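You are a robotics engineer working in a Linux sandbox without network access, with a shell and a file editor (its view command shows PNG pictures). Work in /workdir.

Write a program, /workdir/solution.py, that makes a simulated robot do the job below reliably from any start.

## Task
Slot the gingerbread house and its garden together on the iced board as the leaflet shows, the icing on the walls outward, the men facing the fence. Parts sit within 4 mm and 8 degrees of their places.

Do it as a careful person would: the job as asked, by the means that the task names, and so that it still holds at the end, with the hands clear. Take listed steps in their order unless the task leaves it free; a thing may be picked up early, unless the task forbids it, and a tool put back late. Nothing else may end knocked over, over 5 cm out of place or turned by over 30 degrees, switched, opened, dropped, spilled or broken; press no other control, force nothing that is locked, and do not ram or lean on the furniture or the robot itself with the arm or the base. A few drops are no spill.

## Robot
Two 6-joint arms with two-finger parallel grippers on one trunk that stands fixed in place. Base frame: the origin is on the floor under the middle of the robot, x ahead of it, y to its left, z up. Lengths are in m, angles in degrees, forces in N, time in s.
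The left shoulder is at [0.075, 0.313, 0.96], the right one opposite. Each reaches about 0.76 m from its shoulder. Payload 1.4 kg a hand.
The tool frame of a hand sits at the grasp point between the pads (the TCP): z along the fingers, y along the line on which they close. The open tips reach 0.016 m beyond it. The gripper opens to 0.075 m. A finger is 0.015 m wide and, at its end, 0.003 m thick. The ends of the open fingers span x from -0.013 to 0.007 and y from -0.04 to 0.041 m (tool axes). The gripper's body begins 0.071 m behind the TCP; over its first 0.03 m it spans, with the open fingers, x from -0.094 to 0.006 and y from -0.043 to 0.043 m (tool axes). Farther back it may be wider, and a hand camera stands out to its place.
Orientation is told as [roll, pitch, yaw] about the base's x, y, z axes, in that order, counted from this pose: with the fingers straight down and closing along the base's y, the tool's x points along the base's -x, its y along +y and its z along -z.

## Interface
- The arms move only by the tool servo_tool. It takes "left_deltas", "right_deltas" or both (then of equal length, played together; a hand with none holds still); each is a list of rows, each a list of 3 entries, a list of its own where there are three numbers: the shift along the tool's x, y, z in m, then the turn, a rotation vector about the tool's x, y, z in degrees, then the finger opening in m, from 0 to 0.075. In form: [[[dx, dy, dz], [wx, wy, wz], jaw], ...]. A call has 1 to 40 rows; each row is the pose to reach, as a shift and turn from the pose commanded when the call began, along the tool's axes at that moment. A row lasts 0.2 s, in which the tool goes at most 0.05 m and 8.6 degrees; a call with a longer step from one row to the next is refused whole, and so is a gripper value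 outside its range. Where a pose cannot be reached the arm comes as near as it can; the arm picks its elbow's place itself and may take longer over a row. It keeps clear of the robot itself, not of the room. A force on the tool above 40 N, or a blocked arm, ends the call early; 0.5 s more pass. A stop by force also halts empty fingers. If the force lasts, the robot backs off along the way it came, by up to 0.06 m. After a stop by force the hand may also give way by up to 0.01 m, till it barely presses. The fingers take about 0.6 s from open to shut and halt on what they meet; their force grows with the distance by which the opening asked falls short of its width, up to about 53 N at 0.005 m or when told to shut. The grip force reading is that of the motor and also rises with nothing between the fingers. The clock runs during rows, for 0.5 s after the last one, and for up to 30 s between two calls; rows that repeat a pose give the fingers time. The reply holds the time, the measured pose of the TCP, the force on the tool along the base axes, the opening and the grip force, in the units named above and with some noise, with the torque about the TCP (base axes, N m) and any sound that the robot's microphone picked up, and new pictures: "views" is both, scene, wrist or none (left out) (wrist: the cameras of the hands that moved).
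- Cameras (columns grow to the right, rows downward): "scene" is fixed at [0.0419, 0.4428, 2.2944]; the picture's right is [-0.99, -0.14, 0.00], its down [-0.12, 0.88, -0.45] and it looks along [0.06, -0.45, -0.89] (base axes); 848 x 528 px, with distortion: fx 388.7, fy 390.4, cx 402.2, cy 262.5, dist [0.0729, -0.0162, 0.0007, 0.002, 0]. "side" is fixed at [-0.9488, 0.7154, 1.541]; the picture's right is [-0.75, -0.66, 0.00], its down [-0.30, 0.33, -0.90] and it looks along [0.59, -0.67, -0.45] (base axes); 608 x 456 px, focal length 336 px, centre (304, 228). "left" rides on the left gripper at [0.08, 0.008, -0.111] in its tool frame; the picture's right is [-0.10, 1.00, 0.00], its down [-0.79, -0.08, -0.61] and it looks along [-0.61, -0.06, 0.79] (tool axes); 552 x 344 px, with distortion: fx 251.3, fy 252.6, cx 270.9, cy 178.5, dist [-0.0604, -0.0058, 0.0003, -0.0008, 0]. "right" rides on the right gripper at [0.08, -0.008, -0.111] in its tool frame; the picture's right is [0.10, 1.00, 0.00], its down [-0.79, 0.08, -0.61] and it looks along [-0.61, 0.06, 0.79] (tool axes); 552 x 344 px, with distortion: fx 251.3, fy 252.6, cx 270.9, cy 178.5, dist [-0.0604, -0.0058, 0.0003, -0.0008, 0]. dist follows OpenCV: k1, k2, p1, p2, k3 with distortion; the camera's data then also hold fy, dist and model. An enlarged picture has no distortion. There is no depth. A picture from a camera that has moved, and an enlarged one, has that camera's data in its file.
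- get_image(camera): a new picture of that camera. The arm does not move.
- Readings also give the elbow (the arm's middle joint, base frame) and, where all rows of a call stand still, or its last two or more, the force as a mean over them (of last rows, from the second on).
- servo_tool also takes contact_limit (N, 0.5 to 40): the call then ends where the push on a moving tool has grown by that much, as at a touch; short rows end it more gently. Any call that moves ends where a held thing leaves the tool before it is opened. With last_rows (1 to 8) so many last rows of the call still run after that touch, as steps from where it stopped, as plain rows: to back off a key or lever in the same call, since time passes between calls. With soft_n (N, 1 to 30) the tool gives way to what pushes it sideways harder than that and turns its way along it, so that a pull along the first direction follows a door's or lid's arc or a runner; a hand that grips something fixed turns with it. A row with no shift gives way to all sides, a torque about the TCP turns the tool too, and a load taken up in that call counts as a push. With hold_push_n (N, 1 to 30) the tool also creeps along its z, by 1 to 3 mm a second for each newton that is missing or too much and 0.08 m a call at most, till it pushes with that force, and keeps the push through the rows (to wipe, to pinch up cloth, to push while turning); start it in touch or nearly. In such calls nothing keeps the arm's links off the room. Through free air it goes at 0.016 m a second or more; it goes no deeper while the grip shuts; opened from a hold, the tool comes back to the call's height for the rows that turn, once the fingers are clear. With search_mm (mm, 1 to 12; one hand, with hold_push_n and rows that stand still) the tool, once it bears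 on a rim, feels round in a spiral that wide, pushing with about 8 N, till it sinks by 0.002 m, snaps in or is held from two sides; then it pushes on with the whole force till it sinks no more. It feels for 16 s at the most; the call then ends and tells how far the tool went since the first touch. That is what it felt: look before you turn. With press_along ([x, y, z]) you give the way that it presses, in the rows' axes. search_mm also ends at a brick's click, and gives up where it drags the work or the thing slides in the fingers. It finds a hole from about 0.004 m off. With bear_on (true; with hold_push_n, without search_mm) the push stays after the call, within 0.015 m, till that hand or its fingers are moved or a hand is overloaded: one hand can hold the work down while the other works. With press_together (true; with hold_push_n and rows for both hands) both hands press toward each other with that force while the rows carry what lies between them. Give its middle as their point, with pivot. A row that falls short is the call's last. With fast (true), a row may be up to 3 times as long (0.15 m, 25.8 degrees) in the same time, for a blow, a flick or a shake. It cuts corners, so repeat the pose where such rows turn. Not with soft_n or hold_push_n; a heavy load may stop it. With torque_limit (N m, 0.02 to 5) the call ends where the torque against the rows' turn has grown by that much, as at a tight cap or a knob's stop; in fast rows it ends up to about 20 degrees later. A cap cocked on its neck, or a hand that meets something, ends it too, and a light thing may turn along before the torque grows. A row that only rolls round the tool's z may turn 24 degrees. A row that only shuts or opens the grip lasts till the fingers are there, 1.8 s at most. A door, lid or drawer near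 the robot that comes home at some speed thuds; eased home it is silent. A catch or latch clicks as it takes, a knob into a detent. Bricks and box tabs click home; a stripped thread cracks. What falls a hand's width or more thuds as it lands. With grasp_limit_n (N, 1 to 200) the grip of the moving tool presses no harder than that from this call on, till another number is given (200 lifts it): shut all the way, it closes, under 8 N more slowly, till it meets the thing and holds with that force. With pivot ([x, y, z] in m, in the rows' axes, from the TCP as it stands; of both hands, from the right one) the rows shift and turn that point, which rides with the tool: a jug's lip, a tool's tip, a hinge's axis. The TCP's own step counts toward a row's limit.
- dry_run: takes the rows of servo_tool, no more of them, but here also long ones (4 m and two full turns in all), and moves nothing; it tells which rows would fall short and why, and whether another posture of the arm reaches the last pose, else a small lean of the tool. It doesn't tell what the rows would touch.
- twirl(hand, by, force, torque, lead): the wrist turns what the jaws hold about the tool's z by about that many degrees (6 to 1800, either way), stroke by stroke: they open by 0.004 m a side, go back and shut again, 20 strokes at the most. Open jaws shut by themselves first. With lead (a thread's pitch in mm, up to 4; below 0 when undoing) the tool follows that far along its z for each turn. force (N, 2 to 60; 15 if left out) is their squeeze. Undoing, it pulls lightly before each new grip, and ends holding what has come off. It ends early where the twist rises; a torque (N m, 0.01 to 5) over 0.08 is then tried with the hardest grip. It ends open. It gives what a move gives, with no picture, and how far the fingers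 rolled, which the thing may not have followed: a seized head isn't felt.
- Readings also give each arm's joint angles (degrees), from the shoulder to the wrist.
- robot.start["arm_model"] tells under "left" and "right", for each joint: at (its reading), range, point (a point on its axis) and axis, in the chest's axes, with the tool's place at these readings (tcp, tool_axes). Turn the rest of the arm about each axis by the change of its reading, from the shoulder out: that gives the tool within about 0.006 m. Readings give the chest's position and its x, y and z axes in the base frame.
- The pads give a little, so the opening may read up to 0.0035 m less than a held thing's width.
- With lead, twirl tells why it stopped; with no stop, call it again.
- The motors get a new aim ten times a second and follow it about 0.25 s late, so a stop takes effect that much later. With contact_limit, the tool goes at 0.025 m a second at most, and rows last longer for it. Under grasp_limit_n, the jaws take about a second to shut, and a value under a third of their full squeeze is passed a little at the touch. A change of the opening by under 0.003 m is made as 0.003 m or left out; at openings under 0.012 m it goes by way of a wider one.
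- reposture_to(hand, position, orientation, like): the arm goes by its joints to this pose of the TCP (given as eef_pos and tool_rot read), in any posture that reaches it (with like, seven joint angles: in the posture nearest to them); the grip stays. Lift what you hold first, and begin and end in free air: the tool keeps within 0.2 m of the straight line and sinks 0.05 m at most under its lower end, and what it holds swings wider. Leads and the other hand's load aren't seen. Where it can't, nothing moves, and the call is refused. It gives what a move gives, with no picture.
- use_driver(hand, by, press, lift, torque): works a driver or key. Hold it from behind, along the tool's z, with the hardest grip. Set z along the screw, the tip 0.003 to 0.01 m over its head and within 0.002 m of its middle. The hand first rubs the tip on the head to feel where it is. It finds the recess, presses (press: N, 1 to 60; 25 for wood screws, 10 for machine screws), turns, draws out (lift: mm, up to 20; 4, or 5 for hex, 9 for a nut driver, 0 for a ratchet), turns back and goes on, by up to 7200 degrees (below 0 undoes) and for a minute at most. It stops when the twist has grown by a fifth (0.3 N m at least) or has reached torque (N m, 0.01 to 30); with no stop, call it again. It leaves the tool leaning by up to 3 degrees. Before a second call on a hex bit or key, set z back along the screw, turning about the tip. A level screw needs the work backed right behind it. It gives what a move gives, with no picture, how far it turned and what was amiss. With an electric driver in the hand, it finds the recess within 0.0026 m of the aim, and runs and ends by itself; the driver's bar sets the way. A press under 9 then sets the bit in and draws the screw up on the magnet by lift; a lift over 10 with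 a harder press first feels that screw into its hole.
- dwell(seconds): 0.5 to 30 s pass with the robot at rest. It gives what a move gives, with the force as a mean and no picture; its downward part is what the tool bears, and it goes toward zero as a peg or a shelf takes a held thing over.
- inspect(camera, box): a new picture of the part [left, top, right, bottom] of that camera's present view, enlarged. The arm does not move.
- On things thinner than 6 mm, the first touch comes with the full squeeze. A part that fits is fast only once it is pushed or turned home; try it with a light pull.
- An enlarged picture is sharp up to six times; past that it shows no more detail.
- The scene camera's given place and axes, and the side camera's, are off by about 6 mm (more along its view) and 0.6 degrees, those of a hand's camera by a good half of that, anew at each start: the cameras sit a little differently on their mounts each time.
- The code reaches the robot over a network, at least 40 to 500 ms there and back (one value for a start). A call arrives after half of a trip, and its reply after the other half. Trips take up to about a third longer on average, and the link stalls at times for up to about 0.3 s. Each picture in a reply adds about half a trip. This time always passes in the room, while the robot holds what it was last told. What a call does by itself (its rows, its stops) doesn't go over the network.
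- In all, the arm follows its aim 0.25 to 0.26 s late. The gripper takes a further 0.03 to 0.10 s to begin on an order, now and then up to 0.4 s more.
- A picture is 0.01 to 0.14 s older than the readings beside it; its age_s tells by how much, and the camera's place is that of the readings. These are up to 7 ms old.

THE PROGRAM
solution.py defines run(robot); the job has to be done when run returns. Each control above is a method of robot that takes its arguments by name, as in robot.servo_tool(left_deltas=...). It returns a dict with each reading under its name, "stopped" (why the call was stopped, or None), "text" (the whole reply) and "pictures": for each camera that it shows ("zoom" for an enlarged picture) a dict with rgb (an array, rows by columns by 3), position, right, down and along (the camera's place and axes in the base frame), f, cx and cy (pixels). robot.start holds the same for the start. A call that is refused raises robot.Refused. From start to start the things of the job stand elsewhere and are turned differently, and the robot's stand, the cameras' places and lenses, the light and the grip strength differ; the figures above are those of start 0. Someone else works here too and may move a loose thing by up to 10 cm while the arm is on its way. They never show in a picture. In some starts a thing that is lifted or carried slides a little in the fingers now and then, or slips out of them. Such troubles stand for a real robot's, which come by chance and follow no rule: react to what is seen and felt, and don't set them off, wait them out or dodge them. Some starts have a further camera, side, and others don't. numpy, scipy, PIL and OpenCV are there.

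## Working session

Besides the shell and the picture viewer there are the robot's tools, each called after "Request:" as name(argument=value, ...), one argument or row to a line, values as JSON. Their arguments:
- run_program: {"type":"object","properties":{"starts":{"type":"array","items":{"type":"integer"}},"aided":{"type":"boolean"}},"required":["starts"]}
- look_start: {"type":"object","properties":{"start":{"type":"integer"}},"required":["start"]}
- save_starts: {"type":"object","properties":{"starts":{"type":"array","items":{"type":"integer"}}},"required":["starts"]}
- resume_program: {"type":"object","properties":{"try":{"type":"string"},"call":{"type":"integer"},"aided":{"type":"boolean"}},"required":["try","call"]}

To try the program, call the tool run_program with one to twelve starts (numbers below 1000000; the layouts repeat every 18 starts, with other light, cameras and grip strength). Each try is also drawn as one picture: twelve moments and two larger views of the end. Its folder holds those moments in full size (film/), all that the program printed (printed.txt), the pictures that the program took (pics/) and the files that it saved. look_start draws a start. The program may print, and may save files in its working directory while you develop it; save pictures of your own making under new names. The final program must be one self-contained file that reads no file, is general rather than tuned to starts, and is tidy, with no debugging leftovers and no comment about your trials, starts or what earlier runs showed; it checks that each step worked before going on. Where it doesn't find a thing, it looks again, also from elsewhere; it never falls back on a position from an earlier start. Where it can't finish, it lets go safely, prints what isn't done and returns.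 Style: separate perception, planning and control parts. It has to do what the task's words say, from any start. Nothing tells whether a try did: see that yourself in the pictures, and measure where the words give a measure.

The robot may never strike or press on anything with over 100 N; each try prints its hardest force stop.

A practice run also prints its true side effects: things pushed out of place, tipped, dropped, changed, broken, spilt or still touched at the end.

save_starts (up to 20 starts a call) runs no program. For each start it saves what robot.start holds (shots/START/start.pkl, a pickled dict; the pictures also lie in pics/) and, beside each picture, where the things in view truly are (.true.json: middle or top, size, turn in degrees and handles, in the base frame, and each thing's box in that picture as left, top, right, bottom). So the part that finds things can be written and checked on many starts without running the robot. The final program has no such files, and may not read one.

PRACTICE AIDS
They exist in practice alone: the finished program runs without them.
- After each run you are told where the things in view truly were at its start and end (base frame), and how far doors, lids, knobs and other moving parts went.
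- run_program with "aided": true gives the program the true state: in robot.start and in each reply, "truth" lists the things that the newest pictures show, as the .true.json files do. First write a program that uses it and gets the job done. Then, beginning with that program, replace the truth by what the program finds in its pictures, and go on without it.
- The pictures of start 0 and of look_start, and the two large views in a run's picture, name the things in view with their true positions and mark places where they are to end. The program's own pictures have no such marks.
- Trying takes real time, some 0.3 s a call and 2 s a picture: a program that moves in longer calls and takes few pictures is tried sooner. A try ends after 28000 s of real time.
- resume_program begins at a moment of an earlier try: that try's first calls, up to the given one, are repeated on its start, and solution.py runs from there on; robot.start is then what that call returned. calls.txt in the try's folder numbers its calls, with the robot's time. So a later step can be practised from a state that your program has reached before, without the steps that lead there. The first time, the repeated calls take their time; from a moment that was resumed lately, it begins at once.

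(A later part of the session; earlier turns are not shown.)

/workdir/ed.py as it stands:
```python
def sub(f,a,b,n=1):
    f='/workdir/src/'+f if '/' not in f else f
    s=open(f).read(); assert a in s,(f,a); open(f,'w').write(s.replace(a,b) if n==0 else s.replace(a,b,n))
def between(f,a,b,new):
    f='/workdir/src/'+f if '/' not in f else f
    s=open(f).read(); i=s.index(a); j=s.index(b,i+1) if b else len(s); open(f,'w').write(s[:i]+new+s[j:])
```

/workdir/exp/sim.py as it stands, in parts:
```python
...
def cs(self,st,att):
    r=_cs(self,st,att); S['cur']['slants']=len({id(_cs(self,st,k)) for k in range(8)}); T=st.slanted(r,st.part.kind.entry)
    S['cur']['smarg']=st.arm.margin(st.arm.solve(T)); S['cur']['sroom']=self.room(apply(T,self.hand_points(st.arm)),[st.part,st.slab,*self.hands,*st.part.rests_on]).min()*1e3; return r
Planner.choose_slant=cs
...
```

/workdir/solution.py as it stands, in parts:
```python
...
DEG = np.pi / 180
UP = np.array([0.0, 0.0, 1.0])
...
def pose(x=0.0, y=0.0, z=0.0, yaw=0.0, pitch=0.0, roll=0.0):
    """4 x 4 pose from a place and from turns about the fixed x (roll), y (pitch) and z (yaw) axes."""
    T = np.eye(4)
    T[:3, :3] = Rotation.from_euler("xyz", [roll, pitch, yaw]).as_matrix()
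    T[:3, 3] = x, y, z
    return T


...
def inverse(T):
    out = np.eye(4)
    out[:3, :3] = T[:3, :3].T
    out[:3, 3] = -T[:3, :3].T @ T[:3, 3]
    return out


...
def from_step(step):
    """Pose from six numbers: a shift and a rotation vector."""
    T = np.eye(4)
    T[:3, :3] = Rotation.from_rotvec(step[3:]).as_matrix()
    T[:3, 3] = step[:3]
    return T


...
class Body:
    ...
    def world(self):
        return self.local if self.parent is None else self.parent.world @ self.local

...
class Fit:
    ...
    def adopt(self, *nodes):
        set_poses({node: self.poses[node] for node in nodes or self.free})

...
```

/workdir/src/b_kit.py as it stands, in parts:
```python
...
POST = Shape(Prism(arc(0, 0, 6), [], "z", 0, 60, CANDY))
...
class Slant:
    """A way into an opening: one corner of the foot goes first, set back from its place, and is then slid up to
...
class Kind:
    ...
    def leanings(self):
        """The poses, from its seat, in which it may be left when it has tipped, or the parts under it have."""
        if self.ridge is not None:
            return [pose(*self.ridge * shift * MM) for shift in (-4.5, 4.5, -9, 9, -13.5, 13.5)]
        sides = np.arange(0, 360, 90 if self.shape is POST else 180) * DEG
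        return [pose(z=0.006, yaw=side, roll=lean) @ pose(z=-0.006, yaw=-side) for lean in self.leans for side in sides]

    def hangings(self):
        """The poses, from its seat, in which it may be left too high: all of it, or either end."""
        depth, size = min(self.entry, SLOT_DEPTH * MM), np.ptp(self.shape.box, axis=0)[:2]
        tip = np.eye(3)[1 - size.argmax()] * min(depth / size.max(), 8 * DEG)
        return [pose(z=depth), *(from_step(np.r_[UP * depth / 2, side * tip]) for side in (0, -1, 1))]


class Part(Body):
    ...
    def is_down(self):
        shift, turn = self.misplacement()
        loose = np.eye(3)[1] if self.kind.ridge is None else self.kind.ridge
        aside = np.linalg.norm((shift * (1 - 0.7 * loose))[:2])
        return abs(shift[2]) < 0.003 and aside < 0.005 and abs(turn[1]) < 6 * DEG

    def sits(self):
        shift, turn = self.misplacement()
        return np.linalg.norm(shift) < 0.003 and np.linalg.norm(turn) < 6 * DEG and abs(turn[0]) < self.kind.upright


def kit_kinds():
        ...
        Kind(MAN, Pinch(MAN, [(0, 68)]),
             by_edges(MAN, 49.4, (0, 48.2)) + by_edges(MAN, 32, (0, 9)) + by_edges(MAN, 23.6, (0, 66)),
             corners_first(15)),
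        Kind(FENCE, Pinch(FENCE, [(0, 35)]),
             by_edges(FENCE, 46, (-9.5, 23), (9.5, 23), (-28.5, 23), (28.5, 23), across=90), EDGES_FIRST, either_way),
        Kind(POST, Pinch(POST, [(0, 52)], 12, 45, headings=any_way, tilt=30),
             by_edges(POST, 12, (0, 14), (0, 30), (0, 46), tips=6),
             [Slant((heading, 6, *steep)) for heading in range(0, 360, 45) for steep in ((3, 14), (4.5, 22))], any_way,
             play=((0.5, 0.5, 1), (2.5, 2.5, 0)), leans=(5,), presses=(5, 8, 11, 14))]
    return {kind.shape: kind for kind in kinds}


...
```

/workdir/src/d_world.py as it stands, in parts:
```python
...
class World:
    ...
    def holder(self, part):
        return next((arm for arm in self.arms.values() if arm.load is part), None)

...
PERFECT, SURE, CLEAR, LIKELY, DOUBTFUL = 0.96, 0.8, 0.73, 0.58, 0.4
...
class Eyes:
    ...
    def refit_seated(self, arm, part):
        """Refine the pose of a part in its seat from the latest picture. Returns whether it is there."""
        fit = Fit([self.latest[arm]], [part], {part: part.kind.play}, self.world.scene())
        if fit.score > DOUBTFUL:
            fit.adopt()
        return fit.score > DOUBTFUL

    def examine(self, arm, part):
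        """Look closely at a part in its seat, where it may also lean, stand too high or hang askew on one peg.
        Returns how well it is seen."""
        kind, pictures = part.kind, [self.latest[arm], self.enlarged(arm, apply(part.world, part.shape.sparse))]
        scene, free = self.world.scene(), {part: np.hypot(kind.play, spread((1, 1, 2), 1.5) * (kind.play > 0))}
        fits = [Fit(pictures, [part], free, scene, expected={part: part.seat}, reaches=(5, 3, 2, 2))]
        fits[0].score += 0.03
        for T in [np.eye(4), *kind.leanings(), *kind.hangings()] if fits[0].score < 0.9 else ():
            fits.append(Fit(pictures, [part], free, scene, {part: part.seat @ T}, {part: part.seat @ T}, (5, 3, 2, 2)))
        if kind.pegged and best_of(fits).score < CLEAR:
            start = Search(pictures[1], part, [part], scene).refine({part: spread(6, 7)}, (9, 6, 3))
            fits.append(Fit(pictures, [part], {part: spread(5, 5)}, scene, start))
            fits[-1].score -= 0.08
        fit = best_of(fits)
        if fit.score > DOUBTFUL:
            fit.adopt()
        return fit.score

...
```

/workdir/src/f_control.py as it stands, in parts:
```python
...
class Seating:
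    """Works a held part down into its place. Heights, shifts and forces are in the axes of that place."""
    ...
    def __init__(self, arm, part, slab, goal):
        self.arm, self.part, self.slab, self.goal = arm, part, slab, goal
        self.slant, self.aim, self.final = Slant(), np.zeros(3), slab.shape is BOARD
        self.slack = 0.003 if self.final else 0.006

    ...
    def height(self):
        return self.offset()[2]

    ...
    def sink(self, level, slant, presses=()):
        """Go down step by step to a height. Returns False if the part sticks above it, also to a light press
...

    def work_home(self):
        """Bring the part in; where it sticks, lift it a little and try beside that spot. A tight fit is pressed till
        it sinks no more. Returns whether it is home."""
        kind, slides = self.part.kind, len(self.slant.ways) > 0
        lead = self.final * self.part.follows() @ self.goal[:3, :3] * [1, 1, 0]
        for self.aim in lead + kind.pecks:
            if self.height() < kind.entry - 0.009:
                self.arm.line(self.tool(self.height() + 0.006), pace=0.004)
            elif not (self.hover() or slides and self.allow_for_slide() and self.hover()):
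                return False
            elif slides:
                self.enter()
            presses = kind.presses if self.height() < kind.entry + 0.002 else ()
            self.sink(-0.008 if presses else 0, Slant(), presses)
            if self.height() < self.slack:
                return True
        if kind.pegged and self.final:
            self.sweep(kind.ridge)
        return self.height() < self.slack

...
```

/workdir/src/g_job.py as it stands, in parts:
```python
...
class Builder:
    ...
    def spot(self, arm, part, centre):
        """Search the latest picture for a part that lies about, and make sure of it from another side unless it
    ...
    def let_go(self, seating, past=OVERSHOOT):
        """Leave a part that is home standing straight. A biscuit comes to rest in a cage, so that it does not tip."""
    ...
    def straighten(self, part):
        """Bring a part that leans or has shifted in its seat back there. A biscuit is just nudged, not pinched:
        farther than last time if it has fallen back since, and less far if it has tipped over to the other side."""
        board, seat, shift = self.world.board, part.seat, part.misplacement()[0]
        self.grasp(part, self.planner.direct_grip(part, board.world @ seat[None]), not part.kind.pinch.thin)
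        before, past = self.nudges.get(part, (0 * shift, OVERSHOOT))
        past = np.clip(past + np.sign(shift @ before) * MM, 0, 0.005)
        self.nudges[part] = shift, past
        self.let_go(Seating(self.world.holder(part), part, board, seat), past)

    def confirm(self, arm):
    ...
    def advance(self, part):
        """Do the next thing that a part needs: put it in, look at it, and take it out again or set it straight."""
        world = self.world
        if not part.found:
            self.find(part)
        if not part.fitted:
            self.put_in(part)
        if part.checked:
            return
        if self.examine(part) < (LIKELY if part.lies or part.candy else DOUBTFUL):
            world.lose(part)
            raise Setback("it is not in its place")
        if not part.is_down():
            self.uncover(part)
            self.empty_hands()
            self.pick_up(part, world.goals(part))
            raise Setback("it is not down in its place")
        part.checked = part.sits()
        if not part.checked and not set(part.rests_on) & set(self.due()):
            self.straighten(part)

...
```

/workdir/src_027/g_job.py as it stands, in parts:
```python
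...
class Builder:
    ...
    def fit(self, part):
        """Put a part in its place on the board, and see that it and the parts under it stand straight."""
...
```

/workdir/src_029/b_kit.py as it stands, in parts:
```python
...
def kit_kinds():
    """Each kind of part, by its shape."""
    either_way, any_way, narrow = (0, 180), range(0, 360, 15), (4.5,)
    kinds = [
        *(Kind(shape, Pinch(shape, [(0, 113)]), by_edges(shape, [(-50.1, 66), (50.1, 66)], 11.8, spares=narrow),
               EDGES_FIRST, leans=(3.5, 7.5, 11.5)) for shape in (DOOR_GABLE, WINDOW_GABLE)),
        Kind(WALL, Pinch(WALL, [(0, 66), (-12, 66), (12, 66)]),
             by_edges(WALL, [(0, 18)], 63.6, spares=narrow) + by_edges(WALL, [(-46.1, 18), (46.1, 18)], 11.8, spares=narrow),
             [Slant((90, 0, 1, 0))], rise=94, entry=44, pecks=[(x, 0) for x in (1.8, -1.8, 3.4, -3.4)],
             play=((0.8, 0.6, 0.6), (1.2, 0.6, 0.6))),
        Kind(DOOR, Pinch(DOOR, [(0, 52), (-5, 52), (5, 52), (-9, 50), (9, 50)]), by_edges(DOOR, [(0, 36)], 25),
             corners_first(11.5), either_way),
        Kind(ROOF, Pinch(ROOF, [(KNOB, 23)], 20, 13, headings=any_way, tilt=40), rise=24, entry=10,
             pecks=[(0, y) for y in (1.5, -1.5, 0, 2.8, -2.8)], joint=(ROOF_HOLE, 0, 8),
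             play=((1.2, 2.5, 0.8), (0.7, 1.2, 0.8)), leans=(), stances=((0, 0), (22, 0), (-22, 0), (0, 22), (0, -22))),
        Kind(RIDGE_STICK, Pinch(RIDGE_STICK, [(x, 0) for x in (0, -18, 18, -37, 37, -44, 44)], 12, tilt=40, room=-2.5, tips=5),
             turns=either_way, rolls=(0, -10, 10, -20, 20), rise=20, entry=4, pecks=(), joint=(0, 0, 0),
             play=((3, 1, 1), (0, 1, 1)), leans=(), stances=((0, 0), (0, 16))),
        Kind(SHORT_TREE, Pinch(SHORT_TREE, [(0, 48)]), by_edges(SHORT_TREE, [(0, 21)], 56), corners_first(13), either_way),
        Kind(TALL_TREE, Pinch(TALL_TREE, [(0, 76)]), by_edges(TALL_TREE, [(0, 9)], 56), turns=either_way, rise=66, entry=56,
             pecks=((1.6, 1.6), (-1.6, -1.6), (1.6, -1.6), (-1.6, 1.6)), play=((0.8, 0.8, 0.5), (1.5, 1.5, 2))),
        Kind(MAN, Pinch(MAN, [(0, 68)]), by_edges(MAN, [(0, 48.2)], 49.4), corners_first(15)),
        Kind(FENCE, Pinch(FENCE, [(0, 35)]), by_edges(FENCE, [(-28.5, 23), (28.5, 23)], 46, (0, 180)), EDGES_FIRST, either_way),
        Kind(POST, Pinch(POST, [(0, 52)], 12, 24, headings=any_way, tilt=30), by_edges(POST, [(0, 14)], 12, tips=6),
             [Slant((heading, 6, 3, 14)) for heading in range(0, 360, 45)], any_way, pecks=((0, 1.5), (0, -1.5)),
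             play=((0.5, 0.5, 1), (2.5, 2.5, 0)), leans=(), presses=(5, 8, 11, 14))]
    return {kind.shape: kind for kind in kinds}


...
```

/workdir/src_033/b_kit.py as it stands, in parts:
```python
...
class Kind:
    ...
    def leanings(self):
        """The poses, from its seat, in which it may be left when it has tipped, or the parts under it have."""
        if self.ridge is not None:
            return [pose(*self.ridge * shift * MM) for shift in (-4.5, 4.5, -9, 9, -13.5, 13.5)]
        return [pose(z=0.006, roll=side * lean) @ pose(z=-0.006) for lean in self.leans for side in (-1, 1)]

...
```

```bash
cd /workdir && cat > /tmp/e.py <<'E'
from ed import *
sub('src/b_kit.py', "leans=(5,), presses", "leans=(), presses")
sub('src/b_kit.py', '''        sides = np.arange(0, 360, 90 if self.shape is POST else 180) * DEG
        return [pose(z=0.006, yaw=side, roll=lean) @ pose(z=-0.006, yaw=-side) for lean in self.leans for side in sides]''',
'''        return [pose(z=0.006, roll=side * lean) @ pose(z=-0.006) for lean in self.leans for side in (-1, 1)]''')
sub('src/b_kit.py', '''        return [pose(z=depth), *(from_step(np.r_[UP * depth / 2, side * tip]) for side in (0, -1, 1))]''',
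'''        ends = (0,) if self.shape is POST else (0, -1, 1)
        return [pose(z=depth), *(from_step(np.r_[UP * depth / 2, end * tip]) for end in ends)]''')
sub('src/b_kit.py', '''    def sits(self):
''', '''    def is_plugged(self):
        """Whether it is a tight fit that stands in its hole: it can be pressed home, but a pull may lift the board."""
        return bool(self.kind.presses) and np.linalg.norm((inverse(self.seat) @ self.local)[:2, 3]) < 0.002

    def sits(self):
''')
sub('src/d_world.py', '''        Returns how well it is seen."""
        kind, pictures''', '''        Returns how well it is seen; the plain outline of a post counts for less, as it fits more easily."""
        kind, pictures''')
sub('src/d_world.py', '''        if fit.score > DOUBTFUL:
            fit.adopt()
        return fit.score

''', '''        if fit.score > DOUBTFUL:
            fit.adopt()
        return fit.score - (CLEAR - LIKELY) * (part.shape is POST)

''')
sub('src/f_control.py', "self.slack = 0.003 if self.final else 0.006", "self.slack = 0.003 if self.final and not part.kind.presses else 0.006")
sub('src/f_control.py', '''    def work_home(self):
        """Bring the part in; where it sticks, lift it a little and try beside that spot. A tight fit is pressed till
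        it sinks no more. Returns whether it is home."""''',
'''    def press_home(self):
        """Press a tight fit in till it sinks no more."""
        self.sink(-0.008, Slant(), self.part.kind.presses)

    def work_home(self):
        """Bring the part in; where it sticks, lift it a little and try beside that spot. Returns whether it is home."""''')
sub('src/f_control.py', '''            presses = kind.presses if self.height() < kind.entry + 0.002 else ()
            self.sink(-0.008 if presses else 0, Slant(), presses)
''', '''            if kind.presses and self.height() < kind.entry + 0.002:
                self.press_home()
            else:
                self.sink(0, Slant())
''')
sub('src/g_job.py', '''        self.let_go(Seating(self.world.holder(part), part, board, seat), past)
''', '''        seating = Seating(self.world.holder(part), part, board, seat)
        if part.kind.presses:
            seating.press_home()
        self.let_go(seating, past)
''')
sub('src/g_job.py', "        if not part.is_down():\n", "        if not (part.is_down() or part.is_plugged()):\n")
E
PYTHONPATH=. python /tmp/e.py; cat src/[a-y]_*.py > solution.py; awk 'length>120{print FILENAME": "FNR}' src/*.py; diff -r src_039 src | grep -v pycache | grep '^[<>]' | cut -c1-130; cat lib.py | head -20
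sed -i "s/S\['cur'\]\['smarg'\]=/S['cur']['slant']=np.linalg.norm(r.turn)\/DEG; S['cur']['wx']=100*np.abs(r.ways@st.arm.held[0,:3]).max(initial=0); S['cur']['smarg']=/" exp/sim.py
(V=1 OMP_NUM_THREADS=1 timeout 170 python -u exp/sim.py 0,2,4,6,8,10 1 > /tmp/s1 2>&1 &  V=1 OMP_NUM_THREADS=1 timeout 170 python -u exp/sim.py 12,13,15,16,17,5 2 > /tmp/s2 2>&1; wait); grep -h -E 'layout|post|FAILED|Error|Trace' /tmp/s1 /tmp/s2 | cut -c1-170
```

```text
<         return [pose(z=depth), *(from_step(np.r_[UP * depth / 2, side * tip]) for side in (0, -1, 1))]
>         ends = (0,) if self.shape is POST else (0, -1, 1)
>         return [pose(z=depth), *(from_step(np.r_[UP * depth / 2, end * tip]) for end in ends)]
<         self.lies = self.shape in (ROOF, RIDGE_STICK)
>         self.lies, self.candy = self.shape in (ROOF, RIDGE_STICK), self.shape in (POST, RIDGE_STICK)
>     def is_plugged(self):
>         """Whether it is a tight fit that stands in its hole: it can be pressed home, but a pull may lift the board."""
>         return bool(self.kind.presses) and np.linalg.norm((inverse(self.seat) @ self.local)[:2, 3]) < 0.002
> 
<         Kind(POST, Pinch(POST, [(0, 52)], 12, 24, headings=any_way, tilt=30),
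>         Kind(POST, Pinch(POST, [(0, 52)], 12, 45, headings=any_way, tilt=30),
<              [Slant((heading, 6, 3, 14)) for heading in range(0, 360, 45)], any_way, pecks=((0, 1.5), (0, -1.5)),
>              [Slant((heading, 6, *steep)) for heading in range(0, 360, 45) for steep in ((3, 14), (4.5, 22))], any_way,
<             if score > DOUBTFUL and part.shape.colours[0] == CANDY:
>             if score > DOUBTFUL and part.candy:
<         Returns how well it is seen."""
>         Returns how well it is seen; the plain outline of a post counts for less, as it fits more easily."""
<         return fit.score
>         return fit.score - (CLEAR - LIKELY) * (part.shape is POST)
<             seen = np.abs(slant.ways @ arm.held[0, :3]).max(initial=0)
<             return min(margin, 10) + min(2 * room / MM, 10) + 4 * seen if margin > 2 and room > 0 else margin - 30
>             catch = 4 * np.abs(slant.ways @ arm.held[0, :3]).max(initial=0) + 25 * np.linalg.norm(slant.turn)
>             return min(margin, 10) + min(2 * room / MM, 10) + catch if margin > 2 and room > 0 else margin - 30
<         self.slack = 0.003 if self.final else 0.006
>         self.slack = 0.003 if self.final and not part.kind.presses else 0.006
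<         and to these harder ones."""
<         step, forces, stage = max(0.0045, self.part.kind.entry / 6), (0, self.PRESS, *presses), 0
>         and to these harder ones. The first of them has to take it into its opening."""
>         entry = self.part.kind.entry
>         step, forces, stage = max(0.0045, entry / 6), (0, self.PRESS, *presses), 0
<             elif force == forces[-1]:
>             elif force == forces[-1] or force > self.PRESS and self.height() > entry - 0.002:
>     def press_home(self):
>         """Press a tight fit in till it sinks no more."""
>         self.sink(-0.008, Slant(), self.part.kind.presses)
> 
<             self.sink(0, Slant(), kind.presses if self.height() < kind.entry + 0.002 else ())
>             if kind.presses and self.height() < kind.entry + 0.002:
>                 self.press_home()
>             else:
>                 self.sink(0, Slant())
> # How often all parts are looked over anew, as long as that leads to more work.
> REVIEWS = 4
<             if part.shape is RIDGE_STICK or seating.height() > 0.016:
>             if part.candy or seating.height() > 0.016:
<         self.let_go(Seating(self.world.holder(part), part, board, seat), past)
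>         seating = Seating(self.world.holder(part), part, board, seat)
>         if part.kind.presses:
>             seating.press_home()
>         self.let_go(seating, past)
<         if self.examine(part) < (LIKELY if part.lies else DOUBTFUL):
>         if self.examine(part) < (LIKELY if part.lies or part.candy else DOUBTFUL):
<         if not part.is_down():
>         if not (part.is_down() or part.is_plugged()):
<             for _ in range(4):
<                 if not self.work_through() or not world.disturbed:
<                     break
<                 world.disturbed = False
>             reviews = 0
>             while self.work_through() and world.disturbed and reviews < REVIEWS:
>                 world.disturbed, reviews = False, reviews + 1
import glob,json,pickle
for _f in sorted(glob.glob('/workdir/src/[a-y]_*.py')): exec(compile(open(_f).read(),_f,'exec'))
np.set_printoptions(precision=4,suppress=True,linewidth=170)
def loadpic(base):
    p=json.load(open(base+'.json')); p['rgb']=cv2.imread(base+'.png')[:,:,::-1].copy(); return p
def mk(base):
    d=loadpic(base); return Picture(d,Body('cam',None,Picture.reported_pose(d)))
def draw(pic,contours,k=2):
    im=cv2.resize(np.clip(pic.rgb,0,255).astype('u1'),None,fx=k,fy=k,interpolation=cv2.INTER_CUBIC)
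    im[cv2.resize(pic.blocked,None,fx=k,fy=k,interpolation=0)>0,2]=110
    for c in contours:
        if c.picture is not pic or not len(c.points): continue
        for p,m,s,cr in zip(c.pixels(),c.misfit(),c.strength,c.crease):
            col=((0,200,255) if cr else (0,255,0)) if s>0.1 and abs(m)<1.2 else (255,0,255)
            cv2.circle(im,(int((p[0]*k-.5)*16),int((p[1]*k-.5)*16)),16,col,-1,cv2.LINE_AA,4)
    return im
def wr(n,im): cv2.imwrite(n,np.ascontiguousarray(im[:,:,::-1]))
def sheet(ims,cols,size=(552,344),name='/workdir/v/a.png'):
    ims=[cv2.resize(i,size,interpolation=cv2.INTER_AREA) for i in ims]
    while len(ims)%cols: ims.append(ims[0]*0)
layout 0
  left post      score 16 lean 0 open 36 room 17 marg 19 miss 0 face 81 vis 58 slants 8 slant 22 wx 97 smarg 38 sroom 11 rel 36 2s
  right post     score 16 lean 0 open 36 room 17 marg 18 miss 0 face 82 vis 60 slants 6 slant 22 wx 97 smarg 41 sroom 10 rel 36 2s
layout 2
  left post      score 15 lean 0 open 36 room 17 marg 14 miss 0 face 87 vis 60 slants 8 slant 22 wx 97 smarg 49 sroom 11 rel 36 3s
  right post     score 15 lean 0 open 36 room 17 marg 14 miss 0 face 87 vis 61 slants 4 slant 22 wx 100 smarg 42 sroom 10 rel 36 2s
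layout 4
  left post      score 16 lean 0 open 36 room 17 marg 8 miss 0 face 81 vis 58 slants 7 slant 22 wx 97 smarg 37 sroom 11 rel 36 3s
  right post     score 16 lean 0 open 36 room 17 marg 17 miss 0 face 82 vis 61 slants 4 slant 22 wx 100 smarg 40 sroom 10 rel 36 2s
layout 6
layout 12
  left post      score 15 lean 0 open 36 room 17 marg 15 miss 0 face 87 vis 60 slants 6 slant 22 wx 97 smarg 33 sroom 11 rel 36 3s
  right post     score 16 lean 0 open 36 room 17 marg 17 miss 0 face 87 vis 62 slants 6 slant 22 wx 97 smarg 37 sroom 10 rel 36 2s
layout 13
  left post      score 15 lean 0 open 36 room 17 marg 9 miss 0 face 78 vis 59 slants 4 slant 22 wx 71 smarg 13 sroom 10 rel 36 2s
  right post     score 15 lean 0 open 36 room 17 marg 16 miss 0 face 78 vis 62 slants 8 slant 22 wx 26 smarg 25 sroom 13 rel 36 3s
layout 15
  left post      score 15 lean 0 open 36 room 17 marg 17 miss 0 face 87 vis 60 slants 8 slant 22 wx 97 smarg 37 sroom 11 rel 36 2s
  right post     score 15 lean 0 open 36 room 17 marg 17 miss 0 face 87 vis 61 slants 4 slant 22 wx 100 smarg 40 sroom 10 rel 36 2s
layout 16
  left post      score 16 lean 0 open 36 room 17 marg 19 miss 0 face 85 vis 58 slants 8 slant 22 wx 97 smarg 38 sroom 11 rel 36 2s
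  right post     score 16 lean 0 open 36 room 17 marg 19 miss 0 face 78 vis 61 slants 4 slant 22 wx 100 smarg 39 sroom 10 rel 36 2s
layout 17
```

```bash
cd /workdir && cp -r src src_044 && cat src/[a-y]_*.py | diff - solution.py && echo same && python -c "import solution" && wc -l solution.py
```

```text
same
2942 solution.py
```

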